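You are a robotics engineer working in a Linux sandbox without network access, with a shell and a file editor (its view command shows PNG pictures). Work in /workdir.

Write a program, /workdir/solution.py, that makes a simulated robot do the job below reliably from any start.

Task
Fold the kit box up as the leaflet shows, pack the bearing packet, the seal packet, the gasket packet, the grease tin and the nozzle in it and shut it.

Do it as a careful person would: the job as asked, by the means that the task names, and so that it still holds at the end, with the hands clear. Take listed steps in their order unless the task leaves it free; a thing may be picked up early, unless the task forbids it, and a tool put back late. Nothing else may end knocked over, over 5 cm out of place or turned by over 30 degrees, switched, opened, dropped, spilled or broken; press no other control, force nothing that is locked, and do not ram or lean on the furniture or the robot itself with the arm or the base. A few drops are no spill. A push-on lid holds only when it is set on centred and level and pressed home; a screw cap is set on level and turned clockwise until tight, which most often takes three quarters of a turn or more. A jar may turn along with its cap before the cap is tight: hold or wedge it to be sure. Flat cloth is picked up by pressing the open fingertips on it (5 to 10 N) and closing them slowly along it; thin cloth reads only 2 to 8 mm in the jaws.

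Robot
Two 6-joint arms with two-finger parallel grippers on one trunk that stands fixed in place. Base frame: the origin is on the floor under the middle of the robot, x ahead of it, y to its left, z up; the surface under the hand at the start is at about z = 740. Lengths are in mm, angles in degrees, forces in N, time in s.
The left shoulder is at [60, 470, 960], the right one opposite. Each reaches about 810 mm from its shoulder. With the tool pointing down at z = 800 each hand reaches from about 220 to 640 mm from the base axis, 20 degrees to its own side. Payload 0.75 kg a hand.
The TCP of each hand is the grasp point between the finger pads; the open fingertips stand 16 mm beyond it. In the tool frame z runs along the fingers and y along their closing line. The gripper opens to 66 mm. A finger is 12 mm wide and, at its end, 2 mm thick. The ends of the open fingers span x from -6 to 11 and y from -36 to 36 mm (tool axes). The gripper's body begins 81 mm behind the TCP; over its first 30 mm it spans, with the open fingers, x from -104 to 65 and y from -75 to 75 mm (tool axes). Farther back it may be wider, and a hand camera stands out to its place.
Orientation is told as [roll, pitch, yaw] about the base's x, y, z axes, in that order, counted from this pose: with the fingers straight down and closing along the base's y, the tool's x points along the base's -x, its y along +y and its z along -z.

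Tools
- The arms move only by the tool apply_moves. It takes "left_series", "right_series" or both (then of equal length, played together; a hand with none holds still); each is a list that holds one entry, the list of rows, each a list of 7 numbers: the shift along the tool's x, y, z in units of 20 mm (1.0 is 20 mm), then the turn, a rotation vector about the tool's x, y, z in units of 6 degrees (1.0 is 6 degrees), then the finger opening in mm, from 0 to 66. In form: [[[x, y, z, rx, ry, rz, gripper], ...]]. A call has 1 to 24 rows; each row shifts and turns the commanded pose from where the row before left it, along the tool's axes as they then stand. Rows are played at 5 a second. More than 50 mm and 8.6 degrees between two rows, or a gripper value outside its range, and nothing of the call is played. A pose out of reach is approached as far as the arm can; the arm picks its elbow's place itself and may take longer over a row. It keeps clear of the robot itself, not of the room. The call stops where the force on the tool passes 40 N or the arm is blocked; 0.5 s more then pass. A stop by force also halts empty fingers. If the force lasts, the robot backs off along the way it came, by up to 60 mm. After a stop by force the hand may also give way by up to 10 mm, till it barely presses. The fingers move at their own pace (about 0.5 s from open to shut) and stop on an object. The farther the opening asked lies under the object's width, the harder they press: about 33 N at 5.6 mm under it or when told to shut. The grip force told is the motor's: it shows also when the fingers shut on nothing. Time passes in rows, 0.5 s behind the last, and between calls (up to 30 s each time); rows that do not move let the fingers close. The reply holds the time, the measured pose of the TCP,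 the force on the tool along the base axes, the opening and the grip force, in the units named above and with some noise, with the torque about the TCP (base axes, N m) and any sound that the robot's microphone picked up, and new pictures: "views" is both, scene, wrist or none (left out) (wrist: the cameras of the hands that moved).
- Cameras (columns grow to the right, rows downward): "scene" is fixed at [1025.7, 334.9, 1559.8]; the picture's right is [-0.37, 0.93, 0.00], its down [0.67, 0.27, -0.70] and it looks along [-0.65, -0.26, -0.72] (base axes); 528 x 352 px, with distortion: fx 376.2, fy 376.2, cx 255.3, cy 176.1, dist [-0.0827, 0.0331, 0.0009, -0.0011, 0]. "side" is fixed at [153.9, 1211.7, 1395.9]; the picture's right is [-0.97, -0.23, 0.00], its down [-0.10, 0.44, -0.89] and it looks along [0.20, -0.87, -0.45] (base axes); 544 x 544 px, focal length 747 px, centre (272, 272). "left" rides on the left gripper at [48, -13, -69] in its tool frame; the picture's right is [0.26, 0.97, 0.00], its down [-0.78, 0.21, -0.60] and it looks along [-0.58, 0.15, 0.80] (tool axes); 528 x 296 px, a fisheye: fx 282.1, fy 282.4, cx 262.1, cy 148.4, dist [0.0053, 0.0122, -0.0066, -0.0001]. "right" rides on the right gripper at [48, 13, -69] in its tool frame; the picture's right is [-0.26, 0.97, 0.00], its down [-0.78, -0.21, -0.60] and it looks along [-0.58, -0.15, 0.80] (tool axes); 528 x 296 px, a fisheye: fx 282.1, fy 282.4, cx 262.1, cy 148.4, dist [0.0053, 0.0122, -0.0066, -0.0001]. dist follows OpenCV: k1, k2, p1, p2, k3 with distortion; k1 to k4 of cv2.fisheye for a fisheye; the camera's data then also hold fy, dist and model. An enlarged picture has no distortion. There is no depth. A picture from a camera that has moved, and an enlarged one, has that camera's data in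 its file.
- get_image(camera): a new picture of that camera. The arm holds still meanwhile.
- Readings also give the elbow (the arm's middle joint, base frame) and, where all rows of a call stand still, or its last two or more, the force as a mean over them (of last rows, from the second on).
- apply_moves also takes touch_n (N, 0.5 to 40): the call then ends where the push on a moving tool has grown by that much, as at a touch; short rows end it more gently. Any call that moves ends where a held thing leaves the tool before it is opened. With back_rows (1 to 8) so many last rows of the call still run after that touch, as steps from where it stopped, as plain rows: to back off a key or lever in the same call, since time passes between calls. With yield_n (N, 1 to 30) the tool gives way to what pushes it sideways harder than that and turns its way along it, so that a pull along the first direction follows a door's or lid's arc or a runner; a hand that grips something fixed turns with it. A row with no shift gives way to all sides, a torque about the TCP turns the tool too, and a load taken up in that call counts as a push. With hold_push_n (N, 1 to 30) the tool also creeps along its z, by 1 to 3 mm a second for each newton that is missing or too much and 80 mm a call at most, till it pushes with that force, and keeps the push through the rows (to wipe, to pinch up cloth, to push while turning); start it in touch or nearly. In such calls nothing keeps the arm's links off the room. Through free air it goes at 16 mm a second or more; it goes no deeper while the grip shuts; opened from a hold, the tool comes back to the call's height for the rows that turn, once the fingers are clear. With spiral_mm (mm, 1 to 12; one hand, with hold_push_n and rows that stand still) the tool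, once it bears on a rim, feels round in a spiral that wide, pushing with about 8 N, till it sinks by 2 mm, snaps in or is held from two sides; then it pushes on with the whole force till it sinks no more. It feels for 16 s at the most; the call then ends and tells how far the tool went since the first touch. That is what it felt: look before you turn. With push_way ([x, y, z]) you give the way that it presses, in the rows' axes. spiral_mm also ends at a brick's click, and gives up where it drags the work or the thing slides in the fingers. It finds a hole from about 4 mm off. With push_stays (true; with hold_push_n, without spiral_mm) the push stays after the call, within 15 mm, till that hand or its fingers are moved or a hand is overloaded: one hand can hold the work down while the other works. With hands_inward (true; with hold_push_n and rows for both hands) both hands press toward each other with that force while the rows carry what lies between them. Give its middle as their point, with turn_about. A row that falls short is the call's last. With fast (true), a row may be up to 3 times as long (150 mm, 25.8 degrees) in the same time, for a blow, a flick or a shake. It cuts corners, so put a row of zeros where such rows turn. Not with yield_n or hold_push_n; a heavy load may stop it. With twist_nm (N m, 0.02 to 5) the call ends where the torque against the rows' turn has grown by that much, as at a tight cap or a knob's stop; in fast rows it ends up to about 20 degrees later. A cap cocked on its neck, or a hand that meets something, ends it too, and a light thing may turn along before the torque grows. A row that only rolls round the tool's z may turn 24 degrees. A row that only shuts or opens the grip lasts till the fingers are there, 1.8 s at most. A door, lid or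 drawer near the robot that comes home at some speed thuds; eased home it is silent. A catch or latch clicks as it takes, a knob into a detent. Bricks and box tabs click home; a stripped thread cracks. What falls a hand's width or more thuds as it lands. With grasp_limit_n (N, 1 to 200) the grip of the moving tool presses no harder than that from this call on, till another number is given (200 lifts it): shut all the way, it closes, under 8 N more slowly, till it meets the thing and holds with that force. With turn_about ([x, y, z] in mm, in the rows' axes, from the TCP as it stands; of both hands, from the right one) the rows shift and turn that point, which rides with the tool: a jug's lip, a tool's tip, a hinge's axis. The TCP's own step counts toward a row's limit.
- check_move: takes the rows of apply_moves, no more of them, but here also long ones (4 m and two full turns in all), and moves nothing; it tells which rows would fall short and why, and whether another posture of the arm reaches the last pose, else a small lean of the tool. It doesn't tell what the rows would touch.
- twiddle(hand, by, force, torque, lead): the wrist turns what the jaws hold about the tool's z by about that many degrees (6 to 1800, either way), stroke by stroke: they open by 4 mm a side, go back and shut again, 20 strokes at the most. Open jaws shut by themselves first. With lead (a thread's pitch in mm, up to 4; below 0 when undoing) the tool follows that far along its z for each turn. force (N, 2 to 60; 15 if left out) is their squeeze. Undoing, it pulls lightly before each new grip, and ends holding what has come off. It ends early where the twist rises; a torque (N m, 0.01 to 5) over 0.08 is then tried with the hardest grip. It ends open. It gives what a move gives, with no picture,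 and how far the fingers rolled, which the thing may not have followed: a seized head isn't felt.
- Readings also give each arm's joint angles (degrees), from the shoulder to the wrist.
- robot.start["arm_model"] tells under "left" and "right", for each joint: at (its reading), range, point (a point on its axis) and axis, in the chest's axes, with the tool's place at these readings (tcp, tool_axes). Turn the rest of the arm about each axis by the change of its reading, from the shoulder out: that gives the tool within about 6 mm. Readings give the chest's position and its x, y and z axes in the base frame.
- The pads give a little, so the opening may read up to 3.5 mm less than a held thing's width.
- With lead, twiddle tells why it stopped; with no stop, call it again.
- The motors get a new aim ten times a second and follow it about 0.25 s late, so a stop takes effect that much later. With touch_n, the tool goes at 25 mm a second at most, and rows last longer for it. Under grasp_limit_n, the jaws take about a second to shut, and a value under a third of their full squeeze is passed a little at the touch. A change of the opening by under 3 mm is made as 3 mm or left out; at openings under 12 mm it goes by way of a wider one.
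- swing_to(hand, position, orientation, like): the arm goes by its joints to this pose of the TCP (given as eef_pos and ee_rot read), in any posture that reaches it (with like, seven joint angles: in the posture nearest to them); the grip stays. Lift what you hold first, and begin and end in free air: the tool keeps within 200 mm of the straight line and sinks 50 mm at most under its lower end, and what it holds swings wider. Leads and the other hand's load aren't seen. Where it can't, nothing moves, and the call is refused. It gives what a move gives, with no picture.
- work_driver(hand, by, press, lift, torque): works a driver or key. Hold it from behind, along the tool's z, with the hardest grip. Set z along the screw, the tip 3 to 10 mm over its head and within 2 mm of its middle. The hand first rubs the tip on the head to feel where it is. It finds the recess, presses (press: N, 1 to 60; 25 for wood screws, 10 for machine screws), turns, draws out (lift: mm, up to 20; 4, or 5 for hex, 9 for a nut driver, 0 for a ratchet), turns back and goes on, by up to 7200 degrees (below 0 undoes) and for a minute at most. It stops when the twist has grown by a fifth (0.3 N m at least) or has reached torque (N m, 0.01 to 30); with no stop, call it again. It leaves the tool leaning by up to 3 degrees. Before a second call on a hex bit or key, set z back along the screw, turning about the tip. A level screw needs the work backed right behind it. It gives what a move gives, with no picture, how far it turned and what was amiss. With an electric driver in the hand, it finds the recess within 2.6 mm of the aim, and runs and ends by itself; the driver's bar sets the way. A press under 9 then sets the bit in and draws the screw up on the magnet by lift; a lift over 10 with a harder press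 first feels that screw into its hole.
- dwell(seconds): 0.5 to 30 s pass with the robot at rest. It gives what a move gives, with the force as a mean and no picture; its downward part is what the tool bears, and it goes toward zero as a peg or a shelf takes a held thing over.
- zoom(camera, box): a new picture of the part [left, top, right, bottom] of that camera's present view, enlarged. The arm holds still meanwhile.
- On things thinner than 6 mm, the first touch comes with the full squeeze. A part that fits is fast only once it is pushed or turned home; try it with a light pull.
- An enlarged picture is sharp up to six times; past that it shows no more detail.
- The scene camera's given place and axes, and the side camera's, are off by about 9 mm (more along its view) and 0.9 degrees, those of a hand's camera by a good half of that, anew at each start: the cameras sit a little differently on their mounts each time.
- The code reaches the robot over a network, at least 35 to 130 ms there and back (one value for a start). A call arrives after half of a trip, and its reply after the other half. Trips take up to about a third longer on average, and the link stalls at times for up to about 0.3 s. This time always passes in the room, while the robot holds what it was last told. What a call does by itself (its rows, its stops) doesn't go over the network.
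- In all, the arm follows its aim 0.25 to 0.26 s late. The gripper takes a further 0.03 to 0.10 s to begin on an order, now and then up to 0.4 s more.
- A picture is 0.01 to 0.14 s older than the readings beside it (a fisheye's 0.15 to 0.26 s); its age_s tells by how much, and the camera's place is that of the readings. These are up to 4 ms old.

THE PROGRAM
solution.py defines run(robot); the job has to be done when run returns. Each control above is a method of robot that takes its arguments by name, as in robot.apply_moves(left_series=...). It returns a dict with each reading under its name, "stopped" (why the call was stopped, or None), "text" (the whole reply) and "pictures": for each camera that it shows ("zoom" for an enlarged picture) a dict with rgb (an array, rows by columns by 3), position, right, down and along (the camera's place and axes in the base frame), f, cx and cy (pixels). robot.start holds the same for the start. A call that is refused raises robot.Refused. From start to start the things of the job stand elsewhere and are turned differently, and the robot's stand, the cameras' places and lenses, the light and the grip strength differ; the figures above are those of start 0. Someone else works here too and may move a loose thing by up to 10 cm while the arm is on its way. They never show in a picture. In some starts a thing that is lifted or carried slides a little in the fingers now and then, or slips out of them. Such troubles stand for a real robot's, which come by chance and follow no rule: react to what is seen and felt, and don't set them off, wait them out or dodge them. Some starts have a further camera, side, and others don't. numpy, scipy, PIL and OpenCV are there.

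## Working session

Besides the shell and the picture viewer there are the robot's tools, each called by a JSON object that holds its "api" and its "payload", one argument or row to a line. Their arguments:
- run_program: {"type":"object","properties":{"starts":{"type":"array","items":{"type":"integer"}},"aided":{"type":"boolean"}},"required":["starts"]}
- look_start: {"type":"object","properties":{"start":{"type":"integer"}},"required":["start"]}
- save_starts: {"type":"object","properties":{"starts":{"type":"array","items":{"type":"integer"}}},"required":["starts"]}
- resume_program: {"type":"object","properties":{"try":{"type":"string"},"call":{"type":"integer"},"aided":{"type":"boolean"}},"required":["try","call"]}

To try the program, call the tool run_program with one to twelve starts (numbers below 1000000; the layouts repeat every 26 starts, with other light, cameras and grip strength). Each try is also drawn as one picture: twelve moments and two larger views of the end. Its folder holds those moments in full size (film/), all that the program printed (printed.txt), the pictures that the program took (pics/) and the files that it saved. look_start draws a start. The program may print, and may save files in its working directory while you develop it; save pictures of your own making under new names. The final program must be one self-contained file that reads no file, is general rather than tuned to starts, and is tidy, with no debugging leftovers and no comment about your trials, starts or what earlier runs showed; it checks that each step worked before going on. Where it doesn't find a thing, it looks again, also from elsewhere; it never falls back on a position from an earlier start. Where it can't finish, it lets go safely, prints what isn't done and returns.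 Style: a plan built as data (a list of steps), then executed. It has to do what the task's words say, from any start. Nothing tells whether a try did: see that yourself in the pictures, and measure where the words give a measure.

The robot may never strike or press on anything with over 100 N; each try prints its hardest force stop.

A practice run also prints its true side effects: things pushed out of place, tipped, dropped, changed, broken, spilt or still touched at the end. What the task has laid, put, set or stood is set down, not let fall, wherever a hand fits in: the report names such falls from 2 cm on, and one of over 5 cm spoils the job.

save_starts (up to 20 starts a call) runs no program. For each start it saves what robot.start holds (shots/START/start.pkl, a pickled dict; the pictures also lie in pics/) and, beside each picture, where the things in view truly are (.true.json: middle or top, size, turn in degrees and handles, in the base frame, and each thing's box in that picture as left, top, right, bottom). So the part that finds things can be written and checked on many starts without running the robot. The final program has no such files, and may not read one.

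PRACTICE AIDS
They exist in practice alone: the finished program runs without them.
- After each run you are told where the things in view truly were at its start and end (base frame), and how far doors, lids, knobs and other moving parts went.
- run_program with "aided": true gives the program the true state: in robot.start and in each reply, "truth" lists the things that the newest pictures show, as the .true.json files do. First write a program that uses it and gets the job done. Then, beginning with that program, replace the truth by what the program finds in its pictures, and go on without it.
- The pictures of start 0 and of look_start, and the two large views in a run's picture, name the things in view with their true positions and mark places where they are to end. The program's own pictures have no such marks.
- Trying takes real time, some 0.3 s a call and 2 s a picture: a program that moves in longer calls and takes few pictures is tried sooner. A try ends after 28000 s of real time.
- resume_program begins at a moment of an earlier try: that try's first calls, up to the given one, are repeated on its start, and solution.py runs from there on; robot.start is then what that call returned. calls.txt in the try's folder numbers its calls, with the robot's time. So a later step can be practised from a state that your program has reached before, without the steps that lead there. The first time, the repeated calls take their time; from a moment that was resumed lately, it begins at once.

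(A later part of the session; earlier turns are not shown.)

```bash
cd /workdir; cat dev/pack.py
```

```text
# ---------------------------------------------------------------- handling the parts

SURVEY = [(400, 330, 0), (620, 330, -10), (420, 480, 20), (400, 170, -20), (420, 480, -60)]
CARRY = 38.0
GENTLE = 8.0


def arm_for(job, part):
    return job.rig.left if part.place[1] > 0 else job.rig.right


def survey(job, arm):
    """Pictures of the bench on this arm's side, one after the other."""
    job.make_way(arm)
    for x, y, heading in SURVEY:
        job.rig.travel(arm, look_pose(arm, vec(x, y * arm.sign, BENCH_Z), 400, heading, -8), 66, rest=1)
        job.surveys.append(Survey(*job.rig.picture(arm), arm.fingers))
        yield job.surveys[-1]


def find_parts(job, *names):
    """Look over the bench for these parts, or for all, first with the arm on whose side they were."""
    parts = [job.parts[name] for name in names or job.parts]
    scores = dict.fromkeys(parts, 0.6)
    for arm in sorted(job.rig.arms, key=lambda arm: bool(names) and arm is not arm_for(job, parts[0])):
        for view in survey(job, arm):
            for part in parts:
                score, place = view.find_part(part, vec(480, 320 * arm.sign), 280) if scores[part] < 0.88 else (0, None)
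                if score > scores[part]:
                    scores[part], part.place = score, place
            if names and min(scores.values()) > 0.75:
                return
    log_parts(job, scores)  # dev
    if min(scores.values()) <= 0.6:
        raise Failed(f"the {min(scores, key=scores.get).name} isn't to be seen")


def hover_pose(grasp, back=75):
    return grasp.shifted(grasp.R @ vec(20, 0, -back))


def opening_for(part, width):
    return min(width + 12, 66) if part.floor else 66


def grasps(job, arm, part):
    """The ways to take a part, the most upright and easy first: the tool's pose and the part's width between the fingers."""
    found, others = [], job.obstacles(part)
    for heading, skew in ([(heading, 0) for heading in range(0, 360, 15)] if part.round else
                          [(heading, skew) for heading in range(0, 360, 90) for skew in (0, -12, 12, -24, 24)]):
        eye, width = turn(EZ, part.place[2] + heading + skew) @ EX, part.size[int(heading % 180 == 0)] + abs(skew) / 6
        for tilt in range(0, 55, 6):
            point = vec(*part.place[:2], BENCH_Z + part.floor + part.tips + tilt / 12) - eye * tilt / 12
            grasp = placed(point, tool_axes(leaning(-eye, tilt), eye), TIP)
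            strain = arm.strain([grasp, hover_pose(grasp), grasp.shifted(CARRY * EZ)])
            if strain < 1.02:
                cramped = max(8 - clearance(grasp, opening_for(part, width), others), 0)
                found.append((tilt + 3 * abs(skew) * width / 40 + 8 * max(strain, 0.5) + 8 * cramped + 5 * (eye @ arm.away(point) + 1),
                              grasp, width))
                break
    if not found:
        raise Failed(f"the {part.name} is out of reach")
    return [entry[1:] for entry in sorted(found, key=lambda entry: entry[0])]


def tilt_of(pose):
    return np.degrees(np.arccos(np.clip(-pose.R[2, 2], -1, 1)))


def holds(arm, width):
    return width - 9 < arm.width < width + 5 and arm.squeeze > 1.5


def come_to(job, arm, part, fits):
    """Bring the open hand over a part, looking at it on the way till it stays where it was seen. Gives the grasp and the width."""
    rig, looks = job.rig, 0
    for _ in range(8):
        choices = grasps(job, arm, part)
        grasp, width = next((choice for choice in choices if fits(*choice)), choices[0])
        if looks == 2:
            return grasp, width
        if looks:
            rig.travel(arm, hover_pose(grasp, part.size[2] + 18), 66, rest=1)
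        else:
            rig.travel(arm, hover_pose(grasp), 66, rest=1)
        score, place = Survey(*rig.picture(arm), arm.fingers).find_part(part, part.place, 24 if looks else 120)
        log_close(job, part, score, place)  # dev
        if score > 0.72:
            looks, part.place = (looks + 1) * (np.linalg.norm(place[:2] - part.place[:2]) < 20), place
        elif looks:
            looks = 0
        else:
            find_parts(job, part.name)
            if arm_for(job, part) is not arm:
                break
    raise Failed(f"the {part.name} isn't where it was")


def take(job, arm, part, fits=lambda grasp, width: True):
    """Take a part by its sides; a grasp that 'fits' is preferred. Gives the tool's pose on it and the width held."""
    rig = job.rig
    job.make_way(arm)
    if part.floor:
        grasp, width = grasps(job, arm, part)[0]
        rig.travel(arm, grasp.shifted(HOVER * EZ), opening_for(part, width))
    else:
        grasp, width = come_to(job, arm, part, fits)
    along, depth = grasp.R[:, 2], (part.size[2] - part.tips) / -grasp.R[2, 2]
    rig.move(arm, grasp.shifted(-(depth + 10) * along), pace=12)
    rig.settle(arm)
    rig.move(arm, grasp, pace=6, rest=2)
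    log("   down", part.name, (arm.pose().p - grasp.p).round(1))  # dev
    if arm.pose().p[2] > grasp.p[2] + 8:
        raise Failed(f"a finger has come down on the {part.name}")
    rig.settle(arm, 1.2)
    grasp = arm.pose()
    rig.move(arm, arm.target(), 0, rest=3, grasp_limit_n=GENTLE)
    log("   took", part.name, width, arm.width, arm.squeeze, "tilt", round(tilt_of(grasp)))  # dev
    if not holds(arm, width):
        raise Failed(f"the {part.name} isn't between the fingers")
    return grasp, width


def carrying_way(job, arm, part, grasp, goal, vias):
    """Poses that take a held part to over 'goal' by way of level points, no higher than what it passes asks."""
    corners = np.array([grasp.p[:2], *vias, goal.p[:2]])
    lengths = np.r_[0, np.cumsum(np.linalg.norm(np.diff(corners, axis=0), axis=1))] + 1e-6 * np.arange(len(corners))
    spin = (turn_of(goal.R @ grasp.R.T), turn_of(goal.R @ grasp.R.T) * (1 - 360 / (np.linalg.norm(turn_of(goal.R @ grasp.R.T)) + 1e-6)))
    others, radius, ways = job.obstacles(part), np.linalg.norm(part.shape[:, :2], axis=1).max(), []
    for rotation in spin:
        way, heights = [], []
        for share in np.linspace(0, 1, int(max(lengths[-1] / 15, np.linalg.norm(rotation) / 6)) + 2):
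            spot = [np.interp(share * lengths[-1], lengths, corners[:, k]) for k in (0, 1)]
            pose = Pose(np.r_[spot, grasp.p[2]], turn_by(rotation * share) @ grasp.R)
            under = others[np.linalg.norm(others[:, :2] - spot, axis=1) < radius + 12, 2] - BENCH_Z + 17
            height = max([CARRY, *under])
            while clearance(pose.shifted(height * EZ), arm.width, others) < 8 and height < 200:
                height += 5
            way.append(pose)
            heights.append(height)
        heights = ndimage.maximum_filter1d(heights, 3)
        heights = np.minimum(np.maximum.accumulate(heights), np.maximum.accumulate(heights[::-1])[::-1])
        ways.append([within_reach(arm, pose.shifted(height * EZ)) for pose, height in zip(way, heights)])
    return min(ways, key=lambda way: max(arm.strain(way), 1.05) + len(way) / 1000)


def within_reach(arm, pose):
    """The pose, tipped outward about the fingertips as far as the reach asks."""
    poses = [pose.about(pose(TIP), np.cross(arm.away(pose.p), EZ), tilt) for tilt in range(0, 21, 2)]
    return next((each for each in poses if arm.strain([each]) < 0.9), pose)


def carry(job, arm, part, grasp, width, goal, vias=()):
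    """Take a held part to where the tool's pose is 'goal', set it down and let go; if the way is blocked, put it back."""
    rig, way, goal = job.rig, [grasp] + carrying_way(job, arm, part, grasp, goal, vias), within_reach(arm, goal)
    log("   carry", len(way), "top", round(max(pose.p[2] for pose in way) - grasp.p[2]), "tilt", round(tilt_of(goal)))  # dev
    trouble, rig.carrying, part.lifted = None, True, True
    try:
        rig.move(arm, way[1:], pace=16)
        rig.settle(arm, 1.2)
    except Failed as stop:
        trouble, goal = stop, grasp
    finally:
        rig.carrying = False
    if not holds(arm, width):
        part.place[:2], part.floor, part.fallen = arm.pose().p[:2], 0.0, True
        raise Failed(f"the {part.name} has slipped from the fingers")
    if trouble:
        passed = int(np.argmin([np.linalg.norm(pose.p - arm.pose().p) for pose in way]))
        rig.move(arm, way[max(passed, 1):0:-1], pace=16)
    part.place = np.r_[(goal * grasp.inverse())(vec(*part.place[:2], BENCH_Z))[:2], part.place[2] + turn_of(goal.R @ grasp.R.T)[2]]
    rig.move(arm, goal.shifted(10 * EZ), pace=10)
    rig.settle(arm, 1.5)
    rig.move(arm, goal, pace=4, rest=1)
    log("   set", part.name, (arm.pose().p - goal.p).round(1), arm.width, arm.squeeze)  # dev
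    part.fallen = not holds(arm, width)
    rig.move(arm, arm.target(), min(width + 9, 66), rest=3)
    rig.move(arm, arm.target().shifted(-(part.size[2] + 40) * arm.target().R[:, 2]), pace=10)
    if trouble:
        raise trouble


def in_the_way(job, spot, margin=0.0):
    """Whether a part that stands here would be in the way of the box or of the hands that fold it."""
    point = vec(*spot[:2], BENCH_Z)
    x, y, _ = np.abs(Box(job.home).base().inverse()(point) + (0, 30, 0)) - margin
    if (x < 215 and y < 318) or (x < 130 and y < 375 and Box(job.home).base().inverse()(point)[1] < 0):
        return True
    outline = np.array(both_halves(sum(OUTLINE, [])), "f4")
    return any(cv2.pointPolygonTest(outline, tuple(box.base().inverse()(point)[:2]), True) > -55 - margin for box in way_home(job))


def free_spot(job, arm, part):
    """The nearest place for a part that is on bare bench, out of the way, in easy reach and apart from the others."""
    spots = [vec(x, y * arm.sign) for x in range(340, 581, 15) for y in range(300, 541, 15)]
    others = [other.place[:2] for other in job.parts.values() if other is not part]
    for apart in (95, 75):
        for spot in sorted(spots, key=lambda spot: np.linalg.norm(spot - part.place[:2])):
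            if (np.linalg.norm(spot - arm.shoulder[:2]) < 530 and min(np.linalg.norm(spot - other) for other in others) > apart
                    and not in_the_way(job, spot, 12)
                    and max(view.from_above(spot, 44, 4.0, 0, "bench")[0].mean() for view in job.surveys) > 0.93):
                return spot
    raise Failed(f"there is no free place for the {part.name}")


def set_aside(job, part):
    """Move a part to a free place."""
    arm = arm_for(job, part)
    free_spot(job, arm, part)
    grasp, width = take(job, arm, part)
    point, spot = vec(*part.place[:2], BENCH_Z), vec(*free_spot(job, arm, part), BENCH_Z)
    goals = [grasp.about(point, EZ, degrees).shifted(spot - point) for degrees in range(-90, 91, 10)]
    if tilt_of(grasp) < 4:
        goal = min(goals, key=lambda goal: max(arm.strain([goal]), 0.6) + (goal.R[:, 0] @ arm.away(spot)) / 10)
    else:
        goal = min(goals, key=lambda goal: max(arm.strain([goal]), 0.8) + np.linalg.norm(goal.minus(grasp)[3:]) / 200)
    carry(job, arm, part, grasp, width, goal)


def clear_bench(job):
    """Move the parts that are in the way of the folding."""
    for _ in range(3):
        moving = [part for part in job.parts.values() if in_the_way(job, part.place)]
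        if not moving:
            return
        for part in sorted(moving, key=lambda part: -abs(part.place[1])):
            set_aside(job, part)
        find_parts(job)
    raise Failed("the parts stay in the way")


def slot_of(job, part):
    return job.box.at(part.slot[0], part.slot[1] * job.box.flip, CARD)


def seen_in_box(job, arm, part, over=None):
    """Look from close above where the part was last, and at the whole box: whether the part stands inside. Notes its place."""
    box, shots = job.box, []
    if np.all(np.abs(box.base().inverse()(vec(*part.place[:2], BENCH_Z))[:2]) < 80):
        job.make_way(arm)
        job.rig.travel(arm, over or hover_pose(grasps(job, arm, part)[0][0]), 66, rest=2)
        shots.append((*job.rig.picture(arm), arm.fingers))
    shots += job.look(arm, 0)
    found = [Survey(*shot).find_part(part, box.at(0, 0), 80, CARD) for shot in shots]
    log("   scores", *[round(float(score), 2) for score, _ in found])  # dev
    for score, place in sorted(found, key=lambda entry: -entry[0]):
        if score > 0.3 and score + 0.2 * (not part.fallen and np.linalg.norm(place[:2] - part.place[:2]) < 20) > 0.5:
            others = [np.linalg.norm(other.place[:2] - place[:2]) for other in job.parts.values() if other is not part and other.floor]
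            if min(others, default=99) > 28 and np.all(np.abs(box.base().inverse()(vec(*place[:2], BENCH_Z))[:2]) < (68, 60)):
                log_close(job, part, score, place)  # dev
                part.place, part.floor = place, CARD
                return True
    return False


def pack(job, name):
    """Set a part down in its place in the box, and see that it stands there."""
    part, box = job.parts[name], job.box
    if part.lifted and job.retrying and seen_in_box(job, job.fore, part):
        arm = job.fore
        grasp, width = grasps(job, arm, part)[0]
        if not part.fallen or clearance(grasp, opening_for(part, width), job.obstacles(part)) < -1:
            return
    else:
        part.floor = 0.0
        centre_tray(job)
        arm = arm_for(job, part)
        if tilt_of(grasps(job, arm, part)[0][0]) > 7:
            set_aside(job, part)
    grasp, width = take(job, arm, part, lambda grasp, width: tilt_of(grasp) < 7 and width == part.size[1])
    point, slot = vec(*part.place[:2], BENCH_Z + part.floor), slot_of(job, part)
    eye = box.way(0, arm.sign * box.flip) if part.round else box.way(-1, 0)
    spin = np.degrees(np.arctan2(eye[1], eye[0]) - np.arctan2(grasp.R[1, 0], grasp.R[0, 0]))
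    x, y, _ = box.base().inverse()(point)
    vias = [box.at(150, via)[:2] for via, needed in ((-360, y < -200 and x < 145), (-110, y < -130)) if needed]
    carry(job, arm, part, grasp, width, grasp.about(point, EZ, spin).shifted(slot - point), vias)
    if not seen_in_box(job, arm, part, arm.target()):
        raise Failed(f"the {name} isn't in the box")
```

```bash
cd /workdir; cat dev/fold.py | head -420
```

```text
# ---------------------------------------------------------------- holding and sliding the box

PROPS = [((0, 30), (0, -200)), ((0, 100), (60, -140)), ((0, 100), (-60, -140)), ((-40, 60), (-60, -180))]


def rest_angle(peak):
    """The angle that a crease springs back to."""
    return 0.6 * max(peak - 12, 0)


def prop_pose(arm, point, lean=0.0):
    """Shut fingertips on a point, leaning away from the shoulder as far as the reach asks."""
    lean = max(lean, (np.linalg.norm(point[:2] - arm.shoulder[:2]) - 550) / 3.2)
    return placed(point, tool_axes(leaning(arm.away(point), lean), -arm.away(point)), TIP)


def stand_pose(box, point, toward, lean):
    """Shut fingertips on a point of the box, pointing toward its front (1) or back (-1), the camera on the robot's side."""
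    return placed(box.at(*point), tool_axes(leaning(box.way(0, toward), lean), box.way(-1, 0)), TIP)


def hold_down(rig, spots, force):
    """Stand shut fingertips on {arm: pose} and press."""
    for arm, pose in spots.items():
        rig.travel(arm, pose.shifted(HOVER * EZ), 0)
    rig.play({arm: rig.line(arm, [pose.shifted(8 * EZ)]) for arm, pose in spots.items()}, rest=1)
    for arm in spots:
        rig.settle(arm, 2)
    rig.play({arm: rig.line(arm, [pose, pose], pace=4, push=[NO_PUSH, -force * EZ]) for arm, pose in spots.items()})


def lift_off(rig, *arms):
    """Take the press off and rise."""
    rig.play({arm: rig.line(arm, [arm.eased().shifted(up * EZ) for up in (0, 12, HOVER)]) for arm in arms})


def steady(rig, arm, way, within=2.0):
    """Push harder or less along a level direction, till the fingertips have got to where they were sent."""
    for _ in range(2):
        miss = (arm.target()(TIP) - arm.pose()(TIP)) @ way
        if abs(miss) > within:
            rig.move(arm, arm.target(), push=arm.push + way * np.clip(miss / 3.5, -1.5, 1.5), rest=2)


def held_up(arm):
    """How far the fingertips stay above where they were sent."""
    return arm.pose()(TIP)[2] - arm.target()(TIP)[2]


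def way_home(job):
    """The box at each stage of its way to the working place."""
    step = np.r_[job.home[:2] - job.box.place[:2], wrap(job.home[2] - job.box.place[2])]
    count = int(max(np.linalg.norm(step[:2]), 4 * abs(step[2])) / 8) + 2
    return [Box(job.box.place + step * i / count) for i in range(count + 1)]


def slide_box(job):
    """Slide the box to its working place under the fingertips of both hands."""
    rig, boxes = job.rig, way_home(job)

    def awkwardness(spots):
        tips = [(arm, box.at(*spot)) for arm, spot in zip((job.fore, job.aft), spots) for box in boxes]
        return max(max(np.linalg.norm(tip[:2] - arm.shoulder[:2]) - 660, 5 * (285 - tip[0]), 0) for arm, tip in tips)

    spots = min(PROPS if job.box.angles["front wall"] < 5 else PROPS[::3], key=awkwardness)
    ways = {arm: [prop_pose(arm, box.at(*spot, CARD)) for box in boxes] for arm, spot in zip((job.fore, job.aft), spots)}
    job.make_way(job.fore)
    hold_down(rig, {arm: way[0] for arm, way in ways.items()}, 9)
    tracks = {}
    for arm, way in ways.items():
        pushes = [3 * unit(b(TIP) - a(TIP) + 1e-6) - 9 * EZ for a, b in zip(way, way[1:])]
        tracks[arm] = [rig.line(arm, [pose], push=push)[-1] for pose, push in zip(way, pushes[:1] + pushes)]
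    rig.play(tracks, rest=1)
    for _ in range(2):
        misses = {arm: (way[-1](TIP) - arm.pose()(TIP)) * (1, 1, 0) for arm, way in ways.items()}
        log("   slide miss", *[miss[:2].round() for miss in misses.values()])  # dev
        if max(map(np.linalg.norm, misses.values())) > 5:
            rig.play({arm: rig.line(arm, [way[-1]], push=arm.push + np.clip(misses[arm] / 6, -2, 2)) for arm, way in ways.items()}, rest=2)
    job.move_box(job.home)
    lift_off(rig, *ways)


def draw_tray(job):
    """Take the tray by its doubled front wall and draw it to its working place."""
    rig, arm, way = job.rig, job.fore, []
    for box in way_home(job):
        point = box.at(0, 76.5, 38)
        way.append(placed(point, tool_axes(prop_pose(arm, point).R[:, 2], box.way(-1, 0)), TIP))
    job.make_way(arm)
    pinch(rig, arm, way[0], 32, 25)
    rig.move(arm, way[1:], rest=2)
    for axis in (EX, EY):
        steady(rig, arm, axis, 4)
    job.move_box(job.home)
    rig.move(arm, arm.eased(), rest=1)
    unpinch(rig, arm, 30)


def strayed(job):
    return max(np.linalg.norm(job.box.place[:2] - job.home[:2]), 4 * abs(wrap(job.box.place[2] - job.home[2])))


def centre_box(job, arm=None):
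    """Bring the blank to its working place if it has strayed."""
    for slides in range(6):
        if strayed(job) < (8 if job.retrying and slides == 0 else 16):
            return
        slide_box(job)
        job.look(arm or job.fore)
    raise Failed("the box doesn't slide to its working place")


def centre_tray(job):
    """Bring the folded tray back if it has been pushed well off its working place."""
    for _ in range(3):
        if strayed(job) < 40:
            return
        for part in job.parts.values():
            if not part.floor and np.linalg.norm(part.place[:2] - job.home[:2]) < 190:
                set_aside(job, part)
        draw_tray(job)
        job.look(job.fore, 0)


# ---------------------------------------------------------------- folding a flap that lies on the bench

RECESS = 5.8
LEVEL = -2.7
SQUEEZES = [11, 18, 30, 24, 30, 30, 14, 30]
STANCES = {"near side": ((0, 1), 50), "far side": ((0, 1), 45), "inner wall": ((-1, 0), 0), "lid flap": ((-1, 0), 0),
           "near wing": ((0, -1), 0), "far wing": ((0, -1), 0)}


class Straddle:
    """A hand over a crease: one fingertip presses the panel inside it, the other works the flap.

    The hand rolls about the pressing fingertip, which stands 'inside' mm from the crease."""

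    def __init__(self, rig, arm, box, name):
        (_, point, out, _), (eye, along) = PANELS[name], STANCES[name]
        self.rig, self.arm, self.eye, self.out = rig, arm, box.way(*eye), box.way(*out)
        self.crease = box.at(*point) + along * self.eye
        self.width, self.angle = FLAP_WIDTH[name.split()[-1]], max(box.angles[name], 0)
        self.press = float(np.clip(25 + 11 * self.out @ arm.away(self.crease), 17, 33 if self.angle < 5 else 26))
        self.inside = self.bias = 0.0
        self.slant = min([*range(0, 25, 2), -4, -8], key=self.strain)

    def strain(self, slant):
        """How hard a whole stroke is for the arm if the hand also leans along the crease by 'slant'."""
        self.slant = slant
        stroke = [self.pose(roll, 66 - 0.7 * roll).shifted(-(5 + roll * (10 + self.angle / 2) / 38) * self.out) for roll in (0, 14, 26, 38)]
        return max(self.arm.strain([self.pose(0, 66, HOVER).shifted(-5 * self.out)] + stroke), 0.7)

    def pose(self, roll, opening, height=CARD):
        c, s = cos_sin(roll + self.bias)
        tip = self.crease - self.inside * self.out + height * EZ
        axes = tool_axes(leaning(self.out, roll + self.bias) - np.tan(np.radians(self.slant)) * self.eye, self.eye)
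        return placed(tip + (c * self.out + s * EZ) * opening / 2, axes, TIP + 4.8 * np.sign(self.slant) * EX)

    def edge(self, roll, angle):
        """The flap's outer corner, across the jaws and up the fingers from the pressing fingertip."""
        (c, s), (cr, sr) = cos_sin(angle), cos_sin(roll)
        corner = vec(self.inside + self.width * c + s * CARD / 2, self.width * s - (1 + c) * CARD / 2)
        return corner @ (cr, sr), corner @ (-sr, cr)

    def opening(self, roll, angle):
        """The opening at which the outer finger holds the flap at this angle."""
        across, up = self.edge(roll, angle)
        at_edge = across - np.tan(np.radians(RECESS)) * max(up, 0)
        if angle < roll + 80:
            return at_edge
        c, s = cos_sin(angle)
        return max(at_edge, (self.inside * s + CARD / 2 * (1 + c)) / max(cos_sin(angle - roll)[1], 0.05))

    def carried(self, roll):
        """The stage at this roll while the flap's edge doesn't slide on the finger."""
        angles = np.arange(self.angle, 110)
        angle = np.interp(self.edge(LEVEL, self.angle)[1], [self.edge(roll, a)[1] for a in angles], angles)
        return roll, self.opening(roll, angle)

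    def go(self, stages, press, grip=None, lead=0.0, **options):
        """Move through (roll, opening) stages; the fingers are told 'grip', or 'lead' mm less than the opening. False if cut short."""
        grips = [float(np.clip(opening - lead, 0, 66)) for _, opening in stages] if grip is None else grip
        try:
            return self.rig.move(self.arm, [self.pose(*stage) for stage in stages], grips, 8, 4.5, -press * EZ, **options)
        except Failed:
            return False

    def land(self, span, press):
        """Come down astride the flap, its edge 'span' mm from the pressing fingertip."""
        self.inside = min(span - self.opening(LEVEL, max(self.angle - 3, 0)), self.width + 1)
        self.rig.travel(self.arm, self.pose(0, 66, HOVER), 66)
        self.rig.move(self.arm, self.pose(LEVEL, 66, 10), 66)
        self.rig.settle(self.arm, 1.5)
        return self.go([(LEVEL, 66)], 0) and self.go([(LEVEL, 66)], press)

    def leave(self):
        """Ease the press, open the fingers about the pressing one, roll back and rise."""
        width, along = self.arm.width, self.arm.target().R[:, 2]
        roll = np.degrees(np.arctan2(along @ self.out, -along[2])) - self.bias
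        self.inside -= (self.arm.pose().p - self.pose(roll, width).p) @ self.out
        self.go([(roll, width)], 9, lead=1)
        self.go([(roll, opening) for opening in np.linspace(width, 66, int((66 - width) / 4) + 2)[1:]] + [(0, 66)], 9)
        self.rig.move(self.arm, [self.pose(0, 66), self.pose(0, 66, HOVER)], 66)

    def catch(self):
        """Close the fingers on the flap's edge. If they miss it, roll toward the finger that slid and try again."""
        for _ in range(4):
            if not self.go([self.carried(LEVEL)], self.press, 46, rest=5, grasp_limit_n=9):
                return False
            if self.arm.width > 53:
                return True
            slid = (self.arm.pose().p - self.pose(LEVEL, self.arm.width).p) @ self.out
            log("   missed", round(self.bias, 1), self.arm.width, "slid", round(slid))  # dev
            self.go([(LEVEL, 66)], 9, rest=2)
            self.bias += 1.4 if slid > 11 else -1.4
            self.go([(LEVEL, 66)], self.press)
        return False

    def lift(self, squeeze, peak):
        """Catch the edge of a low flap and roll it up as far as the arm reaches; bend it on if it yields to the squeeze."""
        arm = self.arm
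        if self.land(63, self.press) and self.catch():
            caught = arm.width  # dev
            breaking = [self.carried(roll) for roll in np.r_[-2, -2, np.arange(-1, 16, 1.5)]]
            if self.go(breaking, self.press, arm.width - 12, grasp_limit_n=squeeze):
                if arm.squeeze > 3:
                    stages = [self.carried(roll) for roll in np.arange(16, 47, 2.0)]
                    stages = [stage for stage in stages if arm.solve(self.pose(*stage).shifted(-12 * self.out)) is not None]
                    self.go(stages or breaking[-1:], self.press, arm.width - 16, grasp_limit_n=10)
                elif self.angle > 18:
                    self.bend((15, self.angle + 30), peak)
            log("   lift", self.slant, squeeze, round(self.press), "caught", caught, "end", arm.width, arm.squeeze)  # dev
        self.leave()

    def bend(self, start, peak):
        """Close the fingers from a roll and an angle of the flap till that is bent to 'peak', or as far as the jaws allow."""
        peak = min(peak, 62 + 3 * self.inside)
        way = np.r_[np.linspace(start, (33, peak - 22), 10)[1:], np.linspace((33, peak - 22), (29, peak), 5)[1:]]
        self.go([(roll, self.opening(roll, angle)) for roll, angle in way], min(self.press, 22), lead=6, rest=2, grasp_limit_n=30)

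    def fold(self, peak):
        """Close the fingers on a flap that stands clear of the bench and bend it; roll it up if they jam on its edge."""
        press = min(self.press, 22)
        if self.land(62, press):
            way = np.linspace((LEVEL, self.angle), (LEVEL, self.angle + 22), 5)
            stages = [(roll, self.opening(roll, angle)) for roll, angle in way]
            if self.go(stages, press, lead=2, rest=1, grasp_limit_n=16):
                if self.arm.width < stages[-1][1] + 5:
                    self.bend(way[-1], peak)
                else:
                    self.go([self.carried(roll) for roll in np.arange(0, 45, 2.0)], press, self.arm.width - 10, grasp_limit_n=10)
            log("   fold", round(self.inside), round(peak), "end", self.arm.width, self.arm.squeeze)  # dev
        self.leave()


def raise_flap(job, name, peak, enough):
    """Work a flap that lies on the bench, stroke by stroke, till it rests at 'enough' degrees."""
    arm, stalls = job.aft if PANELS[name][0] == "lid" else job.fore, 0
    for _ in range(10):
        before = job.box.angles[name]
        if before >= enough - 2 * min(stalls, 3):
            return
        centre_box(job, arm)
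        job.make_way(arm)
        hand = Straddle(job.rig, arm, job.box, name)
        if before < 28:
            job.expect({name: before + 15}, *[{name: 62}] * (before > 18))
            hand.lift(SQUEEZES[stalls % len(SQUEEZES)], peak)
        else:
            job.expect({name: max(before, 65)})
            hand.fold(peak)
        job.look(arm)
        stalls += job.box.angles[name] < before + 5
    if job.box.angles[name] < enough - 6:
        raise Failed(f"the {name} doesn't stay up")


def pinch(rig, arm, grasp, opening, squeeze, back=50):
    """Come in along the fingers and shut them on the card."""
    rig.travel(arm, grasp.shifted(-back * grasp.R[:, 2]), opening)
    rig.move(arm, grasp, pace=12)
    rig.move(arm, grasp, 0, rest=2, grasp_limit_n=squeeze)
    log("   pinch", arm.width, arm.squeeze)  # dev


def unpinch(rig, arm, opening, back=50):
    here = arm.target()
    rig.move(arm, here, opening, rest=1)
    rig.move(arm, here.shifted(-back * here.R[:, 2]))


def break_far_crease(job):
    """Hold the far side flat and tip the blank up by the near side, which makes the far crease give."""
    rig, box, arm = job.rig, job.box, job.fore
    if box.angles["far side"] < 6:
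        centre_box(job)
        frame = box.frames({"near side": 75})["near side"]
        along = frame.R @ unit(vec(1, -0.45, 0))
        grasp = placed(frame(vec(-133.2, 40, CARD / 2)) + 26 * along, tool_axes(along, frame.R @ EY), TIP)
        rig.travel(arm, grasp.shifted(-50 * along), 36)
        hold_down(rig, {job.aft: prop_pose(job.aft, box.at(120, -88, CARD), 10)}, 22)
        job.expect({"far side": 10, "near side": box.angles["near side"], "far wing": 10})
        pinch(rig, arm, grasp, 36, 20)
        arc = [grasp.about(box.at(86.5, 0, CARD / 2), np.cross(EZ, box.way(1, 0)), a) for a in np.arange(3, 55, 3)]
        arc = [pose for pose in arc if arm.strain([pose]) < 1.05]
        log("   arc", 3 * len(arc))  # dev
        rig.move(arm, arc, rest=1)
        rig.move(arm, arc[::-2] + [grasp])
        unpinch(rig, arm, 36)
        lift_off(rig, job.aft)
        job.look(arm)
    if box.angles["far side"] < 4:
        raise Failed("the far side's crease hasn't given")


# ---------------------------------------------------------------- the ears

def turn_ear(job, arm, name, peak=150):
    """Pinch an ear by its top edge and swing it in about its crease, with its side upright."""
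    rig, box = job.rig, job.box
    side, (x, y), (_, out), _ = PANELS[name]

    def pose(side_angle, angle, eye):
        spot = box.frames({side: side_angle, name: angle})[name](vec(np.sign(x) * 116.5, y + out * 31, CARD / 2))
        outward, away = box.frames({side: 90, name: angle})[name].R @ (out * EY), arm.away(spot) * (x > 0)
        return placed(spot, tool_axes(0.18 * (outward @ away) * outward + 0.06 * away - EZ, eye * outward), TIP)

    angles = np.linspace(box.angles[name], peak, 19)
    eye = min((1, -1), key=lambda eye: arm.strain(pose(90, angle, eye) for angle in angles))
    pinch(rig, arm, pose(max(box.angles[side], 80), angles[0], eye), 44, 12, 45)
    rig.move(arm, [pose(88, angle, eye) for angle in angles[1:]], spin=8.4, rest=1)
    rig.move(arm, [pose(80, angle, eye) for angle in np.linspace(peak, rest_angle(peak), 9)[1:]], spin=8.4)
    unpinch(rig, arm, 30, 55)


def press_ear(job, arm, name):
    """Sweep an ear on round with one finger and press it toward its side, the other finger outside that."""
    rig, box = job.rig, job.box
    side, (x, y), (_, out), _ = PANELS[name]
    axes = tool_axes(box.way(0, -0.2 * out, -1), box.way(0, out))

    def stages(angles):
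        c, s = cos_sin(angles)
        openings = np.maximum(34 * s + 9, 12.5)
        middles = np.sign(x) * (88 + 30 * cos_sin(box.angles[side])[0] + 5 * s - openings / 2)
        return [placed(box.at(*spot, 29), axes, TIP) for spot in zip(middles, y + out * (34 * c + 4))], list(openings)

    poses, openings = stages(np.linspace(box.angles[name] - 22, 174, 13))
    rig.travel(arm, poses[0].shifted(50 * EZ), openings[0])
    rig.move(arm, poses[0], pace=12)
    rig.move(arm, poses[1:], openings[1:], rest=3, grasp_limit_n=14)
    poses, openings = stages(np.linspace(159, 84, 6))
    rig.move(arm, poses + [poses[-1].shifted(55 * EZ)], openings + openings[-1:])


def fold_ears(job, end, enough):
    """Fold the two ears of one end in, while the other hand holds the box down."""
    arm, holder, spot = (job.fore, job.aft, -170) if end == "front" else (job.aft, job.fore, 150)
    box = job.box
    for turns in range(5):
        low = [name for name in (f"near {end} ear", f"far {end} ear") if box.angles[name] < enough - 3 * max(turns - 2, 0)]
        if not low:
            return
        centre_box(job, arm)
        job.make_way(holder)
        hold_down(job.rig, {holder: prop_pose(holder, box.at(0, spot, CARD))}, 22)
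        job.expect({name: 77 if box.angles[name] < 55 else 87 for name in low})
        for name in low:
            (turn_ear if box.angles[name] < 55 else press_ear)(job, arm, name)
        lift_off(job.rig, holder)
        job.look(arm, 50 if end == "front" else -70)
    raise Failed(f"the {end} ears don't stay in")


# ---------------------------------------------------------------- the front wall

FRONT = ("front wall", "wall top", "inner wall")
LOCKED = {"front wall": 89.5, "wall top": 87, "inner wall": 92}
TRAY = {**{f"{word} {name}": 89.5 for word in SIDES.values() for name in ("side", "front ear")}, "near back ear": 87, "far back ear": 87}


def crease_wall_top(job):
    """Press the inner wall flat back onto the front wall, which makes the crease between that and the wall's top give."""
    rig, box, arm = job.rig, job.box, job.fore

    def pose(top, inner):
        point = box.frames({"wall top": top, "inner wall": inner})["inner wall"](vec(0, 170.3, 0))
        return stand_pose(box, box.base().inverse()(point), -1, 16)

    centre_box(job)
    job.make_way(job.aft)
    hold_down(rig, {job.aft: prop_pose(job.aft, box.at(0, -110, CARD))}, 16)
    way = [pose(0, inner) for inner in np.linspace(box.angles["inner wall"] - 22, 152, 12)]
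    job.expect({"wall top": 9, "inner wall": 85})
    rig.travel(arm, way[0].shifted(box.way(0, 15, 50)), 0)
    rig.move(arm, way[0], pace=12)
    rig.move(arm, way[1:], push=box.way(0, -1, -1))
    rig.move(arm, pose(28, 154), pace=3, push=-22 * EZ, rest=3)
    trace(job, "flat")  # dev
    rig.move(arm, [arm.target()] + way[::-2] + [way[0].shifted(box.way(0, 15, 50))])
    lift_off(rig, job.aft)
    job.look(arm)


def raise_front_wall(job):
    """Pull the front wall up by the standing inner wall: first with the base held down beside the crease, then from farther off."""
    rig, box, arm = job.rig, job.box, job.fore

    def pose(wall, slope):
        frame = box.frames({"front wall": wall, "inner wall": slope - box.angles["wall top"] - wall})["inner wall"]
        return placed(frame(vec(0, 157, CARD / 2)), tool_axes(frame.R @ vec(wall / 200, -1, 0), box.way(-1, 0)), TIP)

    if box.angles["front wall"] < 25:
        centre_box(job)
        start = box.angles["front wall"], min(sum(box.angles[name] for name in FRONT), 80 if box.angles["front wall"] < 8 else 112)
        grasp = pose(*start)
        rig.travel(arm, grasp.shifted(-50 * grasp.R[:, 2]), 50)
```

```bash
cd /workdir; cat dev/fold.py | tail -n +421
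```

```text
        rig.move(arm, grasp, pace=12)
        job.expect({"front wall": 38, "inner wall": 65})
        if start[0] < 8:
            hold_down(rig, {job.aft: prop_pose(job.aft, box.at(0, 15, CARD), 20)}, 28)
            rig.move(arm, grasp, 0, rest=2, grasp_limit_n=30)
            way, start = np.linspace(start, (45, 90), 12), (22, 90)
            pulls = [np.interp(wall, (0, 8, 20, 40), (0, 7, 7, 2)) * EZ for wall, _ in way]
            rig.move(arm, [pose(*stage) for stage in way], push=pulls, rest=1)
            rig.move(arm, pose(*start))
            lift_off(rig, job.aft)
        hold_down(rig, {job.aft: prop_pose(job.aft, box.at(0, -130, CARD))}, 22)
        rig.move(arm, arm.target(), 0, rest=2, grasp_limit_n=20)
        rig.move(arm, [pose(*stage).shifted(-2 * EZ) for stage in np.linspace(start, (90, 124), 14)[1:]], push=box.way(0, -2), rest=1)
        trace(job, "raised")  # dev
        rig.move(arm, [pose(*stage) for stage in np.linspace((90, 124), (46, 108), 6)[1:]])
        unpinch(rig, arm, 44, 40)
        lift_off(rig, job.aft)
        job.look(arm)
    if box.angles["front wall"] < 25:
        raise Failed("the front wall doesn't stay up")


def roll_wall_over(job, x):
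    """Stand the front wall up with one fingertip and fold the inner wall down over the ears with the other, then squeeze the two together.

    The ears stick up until the inner wall has pressed them down, and for that the front wall has to lean back a little."""
    rig, box, arm = job.rig, job.box, job.fore
    wall, top, inner = (box.angles[name] for name in FRONT)

    def stage(wall, top, inner, up, lean=None, opening=66):
        frames = box.frames(dict(zip(FRONT, (wall, top, inner))))
        outer = frames["front wall"](vec(x, 81.5 + up, 0))
        across = frames["inner wall"](vec(x, 165, 0)) - outer if lean is None else opening * box.way(0, *cos_sin(180 - lean))
        return placed(outer + across / 2, tool_axes(np.cross(box.way(box.flip, 0), across), box.way(-1, 0)), TIP), np.linalg.norm(across)

    def fold(start, end, push):
        poses, openings = zip(*(stage(*each) for each in np.linspace(start, end, 6)))
        rig.move(arm, list(poses), list(openings), push=list(np.linspace(arm.push, push, 7)[1:]), rest=2, grasp_limit_n=30)
        trace(job, f"fold {end[0]} {arm.push @ box.way(0, 1):.1f}")  # dev
        return end

    def squeeze():
        for opening, height in ((22, 22), (16, 20), (11, 19), (9, 18)):
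            grasp = placed(box.at(x, 83 - opening / 2, height), tool_axes(-EZ, box.way(-1, 0)), TIP)
            rig.move(arm, grasp, opening - 7, pace=2, push=-6 * EZ, rest=2, grasp_limit_n=200)
        for _ in range(4):
            trace(job, "squeezed")  # dev
            if not 10.5 < arm.width < 24 or held_up(arm) > 27:
                break
            rig.move(arm, grasp, arm.width + 6, push=-9 * EZ, rest=3)
            rig.move(arm, grasp, 0, push=-9 * EZ, rest=4)
        return 6 < arm.width < 15 and held_up(arm) < 18

    lean = float(np.clip(46 + 0.6 * (76 - top - inner), 38, 56))
    way = [stage(angle, top, inner, 34, lean)[0] for angle in np.linspace(wall - 14, 91, 14)]
    rig.travel(arm, way[0].shifted(-50 * way[0].R[:, 2]), 66)
    rig.move(arm, way[0], pace=12)
    rig.move(arm, way[1:], push=[box.way(0, -force) for force in np.linspace(0.2, 3.2, 13)], rest=2)
    steady(rig, arm, box.way(0, 1), 3)
    trace(job, f"stood {arm.push @ box.way(0, 1):.1f}")  # dev
    openings = [61, 56, 51]
    rig.move(arm, [stage(91, top, inner, 34, lean, opening)[0] for opening in openings], openings, push=arm.push, rest=1, grasp_limit_n=30)
    top = max(top, 13)
    last = fold((90, top, min(inner, 100 - top), 34), (90, top, 110 - top, 33), box.way(0, -2, -1.5))
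    for back in (78, 75, 80):
        last = fold(last, (back, top, 203 - back - top, 32), box.way(0, 0.8, -3.5))
        for end, sideways in (((82, 15, 116, 31), 0), ((85, 17, 125, 29), 0), ((90, 20, 132, 26), -1)):
            steady(rig, arm, box.way(0, 1))
            last = fold(last, end, arm.push * (1, 1, 0) + box.way(0, sideways, -4.5))
        if held_up(arm) < 19 and squeeze():
            return
    raise Failed("the inner wall hasn't come down over the ears")


def press_tabs_home(job):
    """Press on the doubled wall's top with one hand while the other squeezes and loosens it, till the tabs click."""
    rig, box, fore, aft = job.rig, job.box, job.fore, job.aft
    axes, seen_at, crest, landed = tool_axes(leaning(box.way(1, 0.35), 28), box.way(0.35, -1)), fore.pose().p, 79.0, False
    hold = fore.eased()
    rig.travel(aft, placed(box.at(-88, 36, 103), axes, TIP), 0)
    for press in (30, 32, 34, 29, 35, 32, 35, 32):
        try:
            rig.move(fore, hold, 15, rest=2, grasp_limit_n=5)
            rig.move(fore, hold, 0, rest=8, grasp_limit_n=5)
            if not landed:
                top = placed(box.at(-68, crest + (fore.pose().p - seen_at) @ box.way(0, 1), 51), axes, TIP)
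                rig.move(aft, top.shifted(10 * EZ), pace=10)
                rig.settle(aft)
                rig.move(aft, top, pace=3, rest=1)
            for force in (12, press):
                rig.move(aft, top, push=-force * EZ, rest=3)
                across, height = (aft.pose()(TIP) - top(TIP)) @ np.column_stack([box.way(0, 1), EZ])
                landed = height > -6
                if not landed:
                    crest += 2.5 if across < 0 else -2.5
                    rig.move(aft, [aft.eased(), aft.eased().shifted(12 * EZ)], rest=1)
                    break
            trace(job, f"pressed {crest}")  # dev
            if landed:
                rig.move(fore, hold, 0, rest=5, grasp_limit_n=30)
                rig.move(fore, hold, 14, rest=5, grasp_limit_n=5)
                if "click" in rig.heard:
                    break
                rig.move(fore, hold, 20, push=-4 * EZ, rest=4)
                rig.move(aft, top, push=-2 * EZ, rest=1)
                rig.move(fore, hold, 0, rest=5, grasp_limit_n=30)
                trace(job, "again")  # dev
        except Stopped:
            pass
    if "click" in rig.heard and landed:
        try:
            rig.move(fore, hold, 18, rest=3)
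            rig.move(aft, top, push=-27 * EZ, rest=4)
            trace(job, "seated")  # dev
        except Stopped:
            pass
    clear = aft.eased().shifted(14 * EZ)
    rig.move(aft, [aft.eased(), clear, clear.shifted(box.way(-30, -35, 35))])
    rig.move(fore, hold, 24, rest=2)
    job.make_way(fore)
    lift_off(rig, fore)


def lock_front_wall(job):
    """Fold the wall's top and the inner wall down over the ears, and lock the tabs in the base."""
    rig, box = job.rig, job.box
    job.finished |= set(TRAY)
    if box.angles["front wall"] < 85:
        centre_box(job)
        job.make_way(job.aft)
        hold_down(rig, {job.aft: stand_pose(box, (-4, -48, CARD), 1, 30)}, 22)
        sprung = {"front wall": 52, "wall top": max(box.angles["wall top"], 12), "inner wall": 82, **{name: box.angles[name] for name in TRAY}}
        try:
            rig.heard = ""
            roll_wall_over(job, 45)
            lift_off(rig, job.aft)
            box.angles.update(TRAY, **dict(zip(FRONT, (91, 59, 121))))
            job.finished |= set(FRONT)
            sprung["wall top"] = 38
            job.look(job.aft, -110)
            press_tabs_home(job)
            if "click" not in rig.heard:
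                raise Failed("the tabs haven't clicked")
        finally:
            job.finished -= set(FRONT)
            box.angles.update(sprung)
            job.expect({**LOCKED, **TRAY} if "click" in rig.heard else sprung)
        job.look(job.fore)
    if box.angles["front wall"] < 85:
        raise Failed("the front wall hasn't locked")
    box.angles.update(LOCKED)
    job.finished |= set(FRONT)


# ---------------------------------------------------------------- the back wall and the lid

RAISED = {"back wall": 37, "lid": 8}
SPRUNG = {"back wall": 50, "lid": 53}
SHUT = {"back wall": 88, "lid": 92}


def crease_flap(job):
    """Fold the lid's flap up, and back a little if it stands too steep to rub on the front wall and hold the lid."""
    rig, box, arm = job.rig, job.box, job.aft
    raise_flap(job, "lid flap", 132, 60)
    if box.angles["lid flap"] > 79:
        way = [stand_pose(box, box.base().inverse()(box.frames({"lid flap": angle})["lid flap"](vec(0, -314, CARD))), -1, 20)
               for angle in np.linspace(box.angles["lid flap"] + 25, 36, 10)]
        job.make_way(job.fore)
        hold_down(rig, {job.fore: prop_pose(job.fore, box.at(0, -20, CARD))}, 14)
        job.expect({"lid flap": 68})
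        rig.travel(arm, way[0].shifted(50 * EZ), 0)
        rig.move(arm, way, pace=12, rest=2)
        rig.move(arm, way[::-3] + [way[0].shifted(50 * EZ)])
        lift_off(rig, job.fore)
        job.look(arm)
    if box.angles["lid flap"] > 84:
        raise Failed("the flap stands too steep")


def on_lid(box, wall, lid, back, lean=25):
    """Steep shut fingers with their tips on the lid's outside, so far from its crease."""
    return stand_pose(box, box.base().inverse()(box.frames({"back wall": wall, "lid": lid})["lid"](vec(-25, -129 - back, 0))), 1, lean)


def behind_lid(box, wall, lid, off=0.0, lean=25):
    """Steep shut fingers behind the lid's end, or on its top once it leans forward."""
    edge = box.frames({"back wall": wall, "lid": lid})["lid"](vec(-25, -282.6, -2 - off))
    c, s = cos_sin(max(wall + lid, 90))
    return stand_pose(box, box.base().inverse()(edge) + 28 * vec(0, c, -s), 1, lean)


def before_lid(box, y, z, lean=50, opening=0):
    """Fingers that point at the box from the front, the lower one's tip at (y, z)."""
    c, s = cos_sin(lean)
    return stand_pose(box, (-15, y - c * opening / 2, z + s * opening / 2), -1, lean)


def reach_behind(job, pose):
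    job.rig.travel(job.aft, pose.shifted(job.box.way(0, -30, 90)), 0)
    job.rig.move(job.aft, [pose.shifted(job.box.way(0, -30, -5)), pose])


def push_lid(job, *corners, **options):
    """Lead the lid from behind along straight lines through (back wall, lid) angles."""
    way = [stage for a, b in zip(corners, corners[1:]) for stage in np.linspace(a, b, int(np.abs(np.subtract(b, a)).sum() / 5.5) + 2)[1:]]
    job.rig.move(job.aft, [behind_lid(job.box, *stage) for stage in way], **options)


def raise_back_wall(job):
    """Hold the tray down, lift the lid by its near wing, then push it from behind till the back wall stands and the lid's crease gives."""
    rig, box, arm = job.rig, job.box, job.aft

    def pose(wall, lid):
        frame = box.frames({"back wall": wall, "lid": lid})["near wing"]
        return placed(frame(vec(-100, -225, CARD / 2)), tool_axes(leaning(box.way(0, 1), 40 - 0.5 * (wall + lid)), box.way(0, -1)), TIP)

    job.finished |= {"lid flap", "near wing", "far wing"}
    if box.angles["back wall"] < 10:
        centre_box(job, arm)
    job.make_way(job.fore)
    hold_down(rig, {job.fore: stand_pose(box, (45, 27, CARD), -1, 20)}, 22)
    if box.angles["back wall"] < 20:
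        job.expect({"back wall": 25, "lid": 0})
        pinch(rig, arm, pose(box.angles["back wall"], box.angles["lid"]), 36, 14, 55)
        pulls = [np.interp(i, (0, 1, 6), (1, 2.5, 0.7)) * EZ for i in range(13)]
        rig.move(arm, [pose(wall, 3) for wall in np.linspace(box.angles["back wall"], 66, 14)[1:]], push=pulls, rest=1)
        trace(job, "lifted")  # dev
        rig.move(arm, [pose(wall, 0) for wall in np.linspace(66, 30, 7)[1:]])
        unpinch(rig, arm, 30, 55)
        job.look(arm)
        if box.angles["back wall"] < 12:
            raise Failed("the back wall's crease hasn't given")
    reach_behind(job, behind_lid(box, box.angles["back wall"], box.angles["lid"]))
    job.expect(RAISED)
    push_lid(job, (box.angles["back wall"], box.angles["lid"]), (90, 0), rest=1)
    push_lid(job, (90, 0), (90, 28), push=box.way(0, 2), rest=1)
    trace(job, "broken")  # dev
    push_lid(job, (90, 28), (90, 8), (40, 6))
    rig.move(arm, [arm.target().shifted(box.way(0, -25)), arm.target().shifted(box.way(0, -30, 70))])
    box.angles.update(job.guesses[0])
    lift_off(rig, job.fore)
    job.look(arm)
    if box.angles["back wall"] < 20:
        raise Failed("the back wall doesn't stay up")


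def lid_gap(box, shots):
    """The degrees that the lid lacks of lying level: there its print looks alike from both sides. 90 if it stands open."""
    spots = np.dstack([*np.meshgrid(np.arange(-66.0, 67), np.arange(-259.0, -146)), np.zeros((113, 133))])
    views = [(View(picture, pose), np.dstack([picture["rgb"].mean(2), fingers]).astype("f4")) for picture, pose, fingers in shots[:2]]
    slips = np.hypot(*np.meshgrid(np.arange(-5, 6), np.arange(-5, 6)))

    def likeness(gap):
        points = box.frames({"back wall": 88, "lid": 92 - gap})["lid"](spots)
        patches = [sample(image, view.project(points)) for view, image in views]
        a, b = ((cv2.GaussianBlur(patch, (0, 0), 1.5) - cv2.GaussianBlur(patch, (0, 0), 4))[..., 0]
                * (ndimage.maximum_filter(patch[..., 1], 17) < 0.1) for patch in patches)
        return np.max(cv2.matchTemplate(a, b[5:-5, 5:-5], cv2.TM_CCORR_NORMED) - 0.006 * slips**2)

    score, gap = max((likeness(gap), gap) for gap in np.arange(-6.0, 15))
    log("   lid", round(float(score), 2), gap)  # dev
    return gap if score > 0.42 else 90.0


def look_at_lid(job):
    """Find out how the lid stands; gives its gap."""
    job.expect(SHUT, SPRUNG)
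    gap = lid_gap(job.box, job.look(job.fore, 0))
    if gap < 90:
        job.box.angles.update(SHUT, lid=92 - gap)
    else:
        job.expect(SPRUNG, RAISED)
        job.look(job.aft)
    return gap


def lower_lid(job):
    """Bring the lid down from behind till the wings are in, while the other hand keeps the box from sliding."""
    rig, box, fore, aft = job.rig, job.box, job.fore, job.aft
    wall, lid = box.angles["back wall"], box.angles["lid"]
    hold_down(rig, {fore: before_lid(box, 77, 51)}, 6 if lid < 35 else 12)
    if lid < 35:
        reach_behind(job, behind_lid(box, wall, lid))
        push_lid(job, (wall, lid), (88, max(lid, 10)), (88, 58), rest=1)
    else:
        way = [on_lid(box, *angles, 30, 42) for angles in np.linspace((wall - 8, lid), (89, lid + 11), 9)]
        reach_behind(job, way[0])
        rig.move(aft, way, push=box.way(0, 1.2), rest=1)
        trace(job, "wall up")  # dev
        rig.move(aft, [on_lid(box, 89, lid + 11, 55, 36), on_lid(box, 89, 61, 90, 30), behind_lid(box, 88, 64)], pace=7, rest=1)
    trace(job, "half")  # dev
    if np.linalg.norm(fore.pose().p - fore.target().p) > 14:
        raise Failed("the box has slid")


def tuck_flap(job):
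    """Bend the lid's flap back with one hand and lower the lid with the other, till the flap's edge is behind the front wall.

    The box would slide away from the flap's finger, so the other finger of that hand presses on the wall's top."""
    rig, box, fore, aft = job.rig, job.box, job.fore, job.aft
    rig.move(fore, [fore.eased().shifted(up * EZ) for up in (0, 14)], rest=1)
    rig.move(fore, before_lid(box, 106, 66, 58))
    for y in (76, 72):
        rig.move(fore, before_lid(box, y + 36, 80, 76, 23), 23, grasp_limit_n=200)
        rig.move(aft, [behind_lid(box, 88, lid, lean=lean) for lid, lean in ((64, 27), (68, 30), (72.5, 33))], pace=10, rest=1)
        if held_up(aft) > 14:
            raise Failed("the wings don't go in")
        rig.move(fore, before_lid(box, y + 24, 72, 76, 23), rest=1)
        rig.settle(fore, 1.5)
        trace(job, "lowered")  # dev
        rig.move(fore, [before_lid(box, y + 2, 56, 76, 23), before_lid(box, y, 52.5, 76, 23)], pace=6, push=[box.way(0, -1)] * 2, rest=1)
        trace(job, "touched")  # dev
        rig.move(fore, fore.target(), push=-10 * EZ, rest=2)
        trace(job, "landed")  # dev
        if held_up(fore) > -7:
            rig.move(fore, [before_lid(box, y, 52.5, lean, 23) for lean in np.linspace(72, 44, 8)], push=-10 * EZ, rest=2)
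            trace(job, "tucked")  # dev
            way = np.r_[np.linspace((72.5, 44, 23), (79, 44, 19), 5)[1:], np.linspace((79, 44, 19), (83, 60, 13), 5)[1:]]
            rig.play({fore: rig.line(fore, [before_lid(box, y, 52.5, *stage[1:]) for stage in way], list(way[:, 2]), push=-10 * EZ),
                      aft: rig.line(aft, [behind_lid(box, 88, stage[0], lean=33) for stage in way])}, rest=1)
            trace(job, "entered")  # dev
        rig.move(fore, [fore.eased(), fore.eased().shifted(box.way(0, 3, 14))], rest=1)
        rig.move(fore, before_lid(box, 125, 85, 60, 13))
        trace(job, "left")  # dev
        if aft.pose()(TIP)[2] < behind_lid(box, 88, 83)(TIP)[2] + 8:
            return
    raise Failed("the flap doesn't go in")


def press_lid_home(job):
    """Press the lid down and draw it back a little; then press on the front wall's top, which the flap may have lifted."""
    rig, box, fore, aft = job.rig, job.box, job.fore, job.aft
    for push in ((0, 0, -3), (0, 0, -8), (0, -3.5, -12)):
        rig.move(aft, behind_lid(box, 89, 91, -2), pace=4, push=box.way(*push), rest=2)
    trace(job, "home")  # dev
    rig.move(aft, [aft.eased(), aft.eased().shifted(20 * EZ)], pace=3)
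    lift_off(rig, aft)
    job.make_way(fore)
    hold_down(rig, {fore: before_lid(box, 75, 51, 35)}, 20)
    rig.move(fore, fore.target(), push=fore.push, rest=2)
    trace(job, "wall")  # dev
    lift_off(rig, fore)


def shut_lid(job):
    """Lower the lid, tuck its flap in and press it home; see that it stays shut with the hands clear."""
    gap = look_at_lid(job) if job.retrying else 90
    for presses in range(3):
        if gap <= 1 + presses:
            return
        if gap == 90:
            centre_tray(job)
            job.make_way(job.fore)
            job.expect(SHUT, SPRUNG, RAISED)
            lower_lid(job)
            tuck_flap(job)
        else:
            job.make_way(job.aft)
            job.rig.travel(job.aft, behind_lid(job.box, 88, 72), 0)
        press_lid_home(job)
        gap = look_at_lid(job)
    if gap > 3:
        raise Failed("the lid isn't shut")
```

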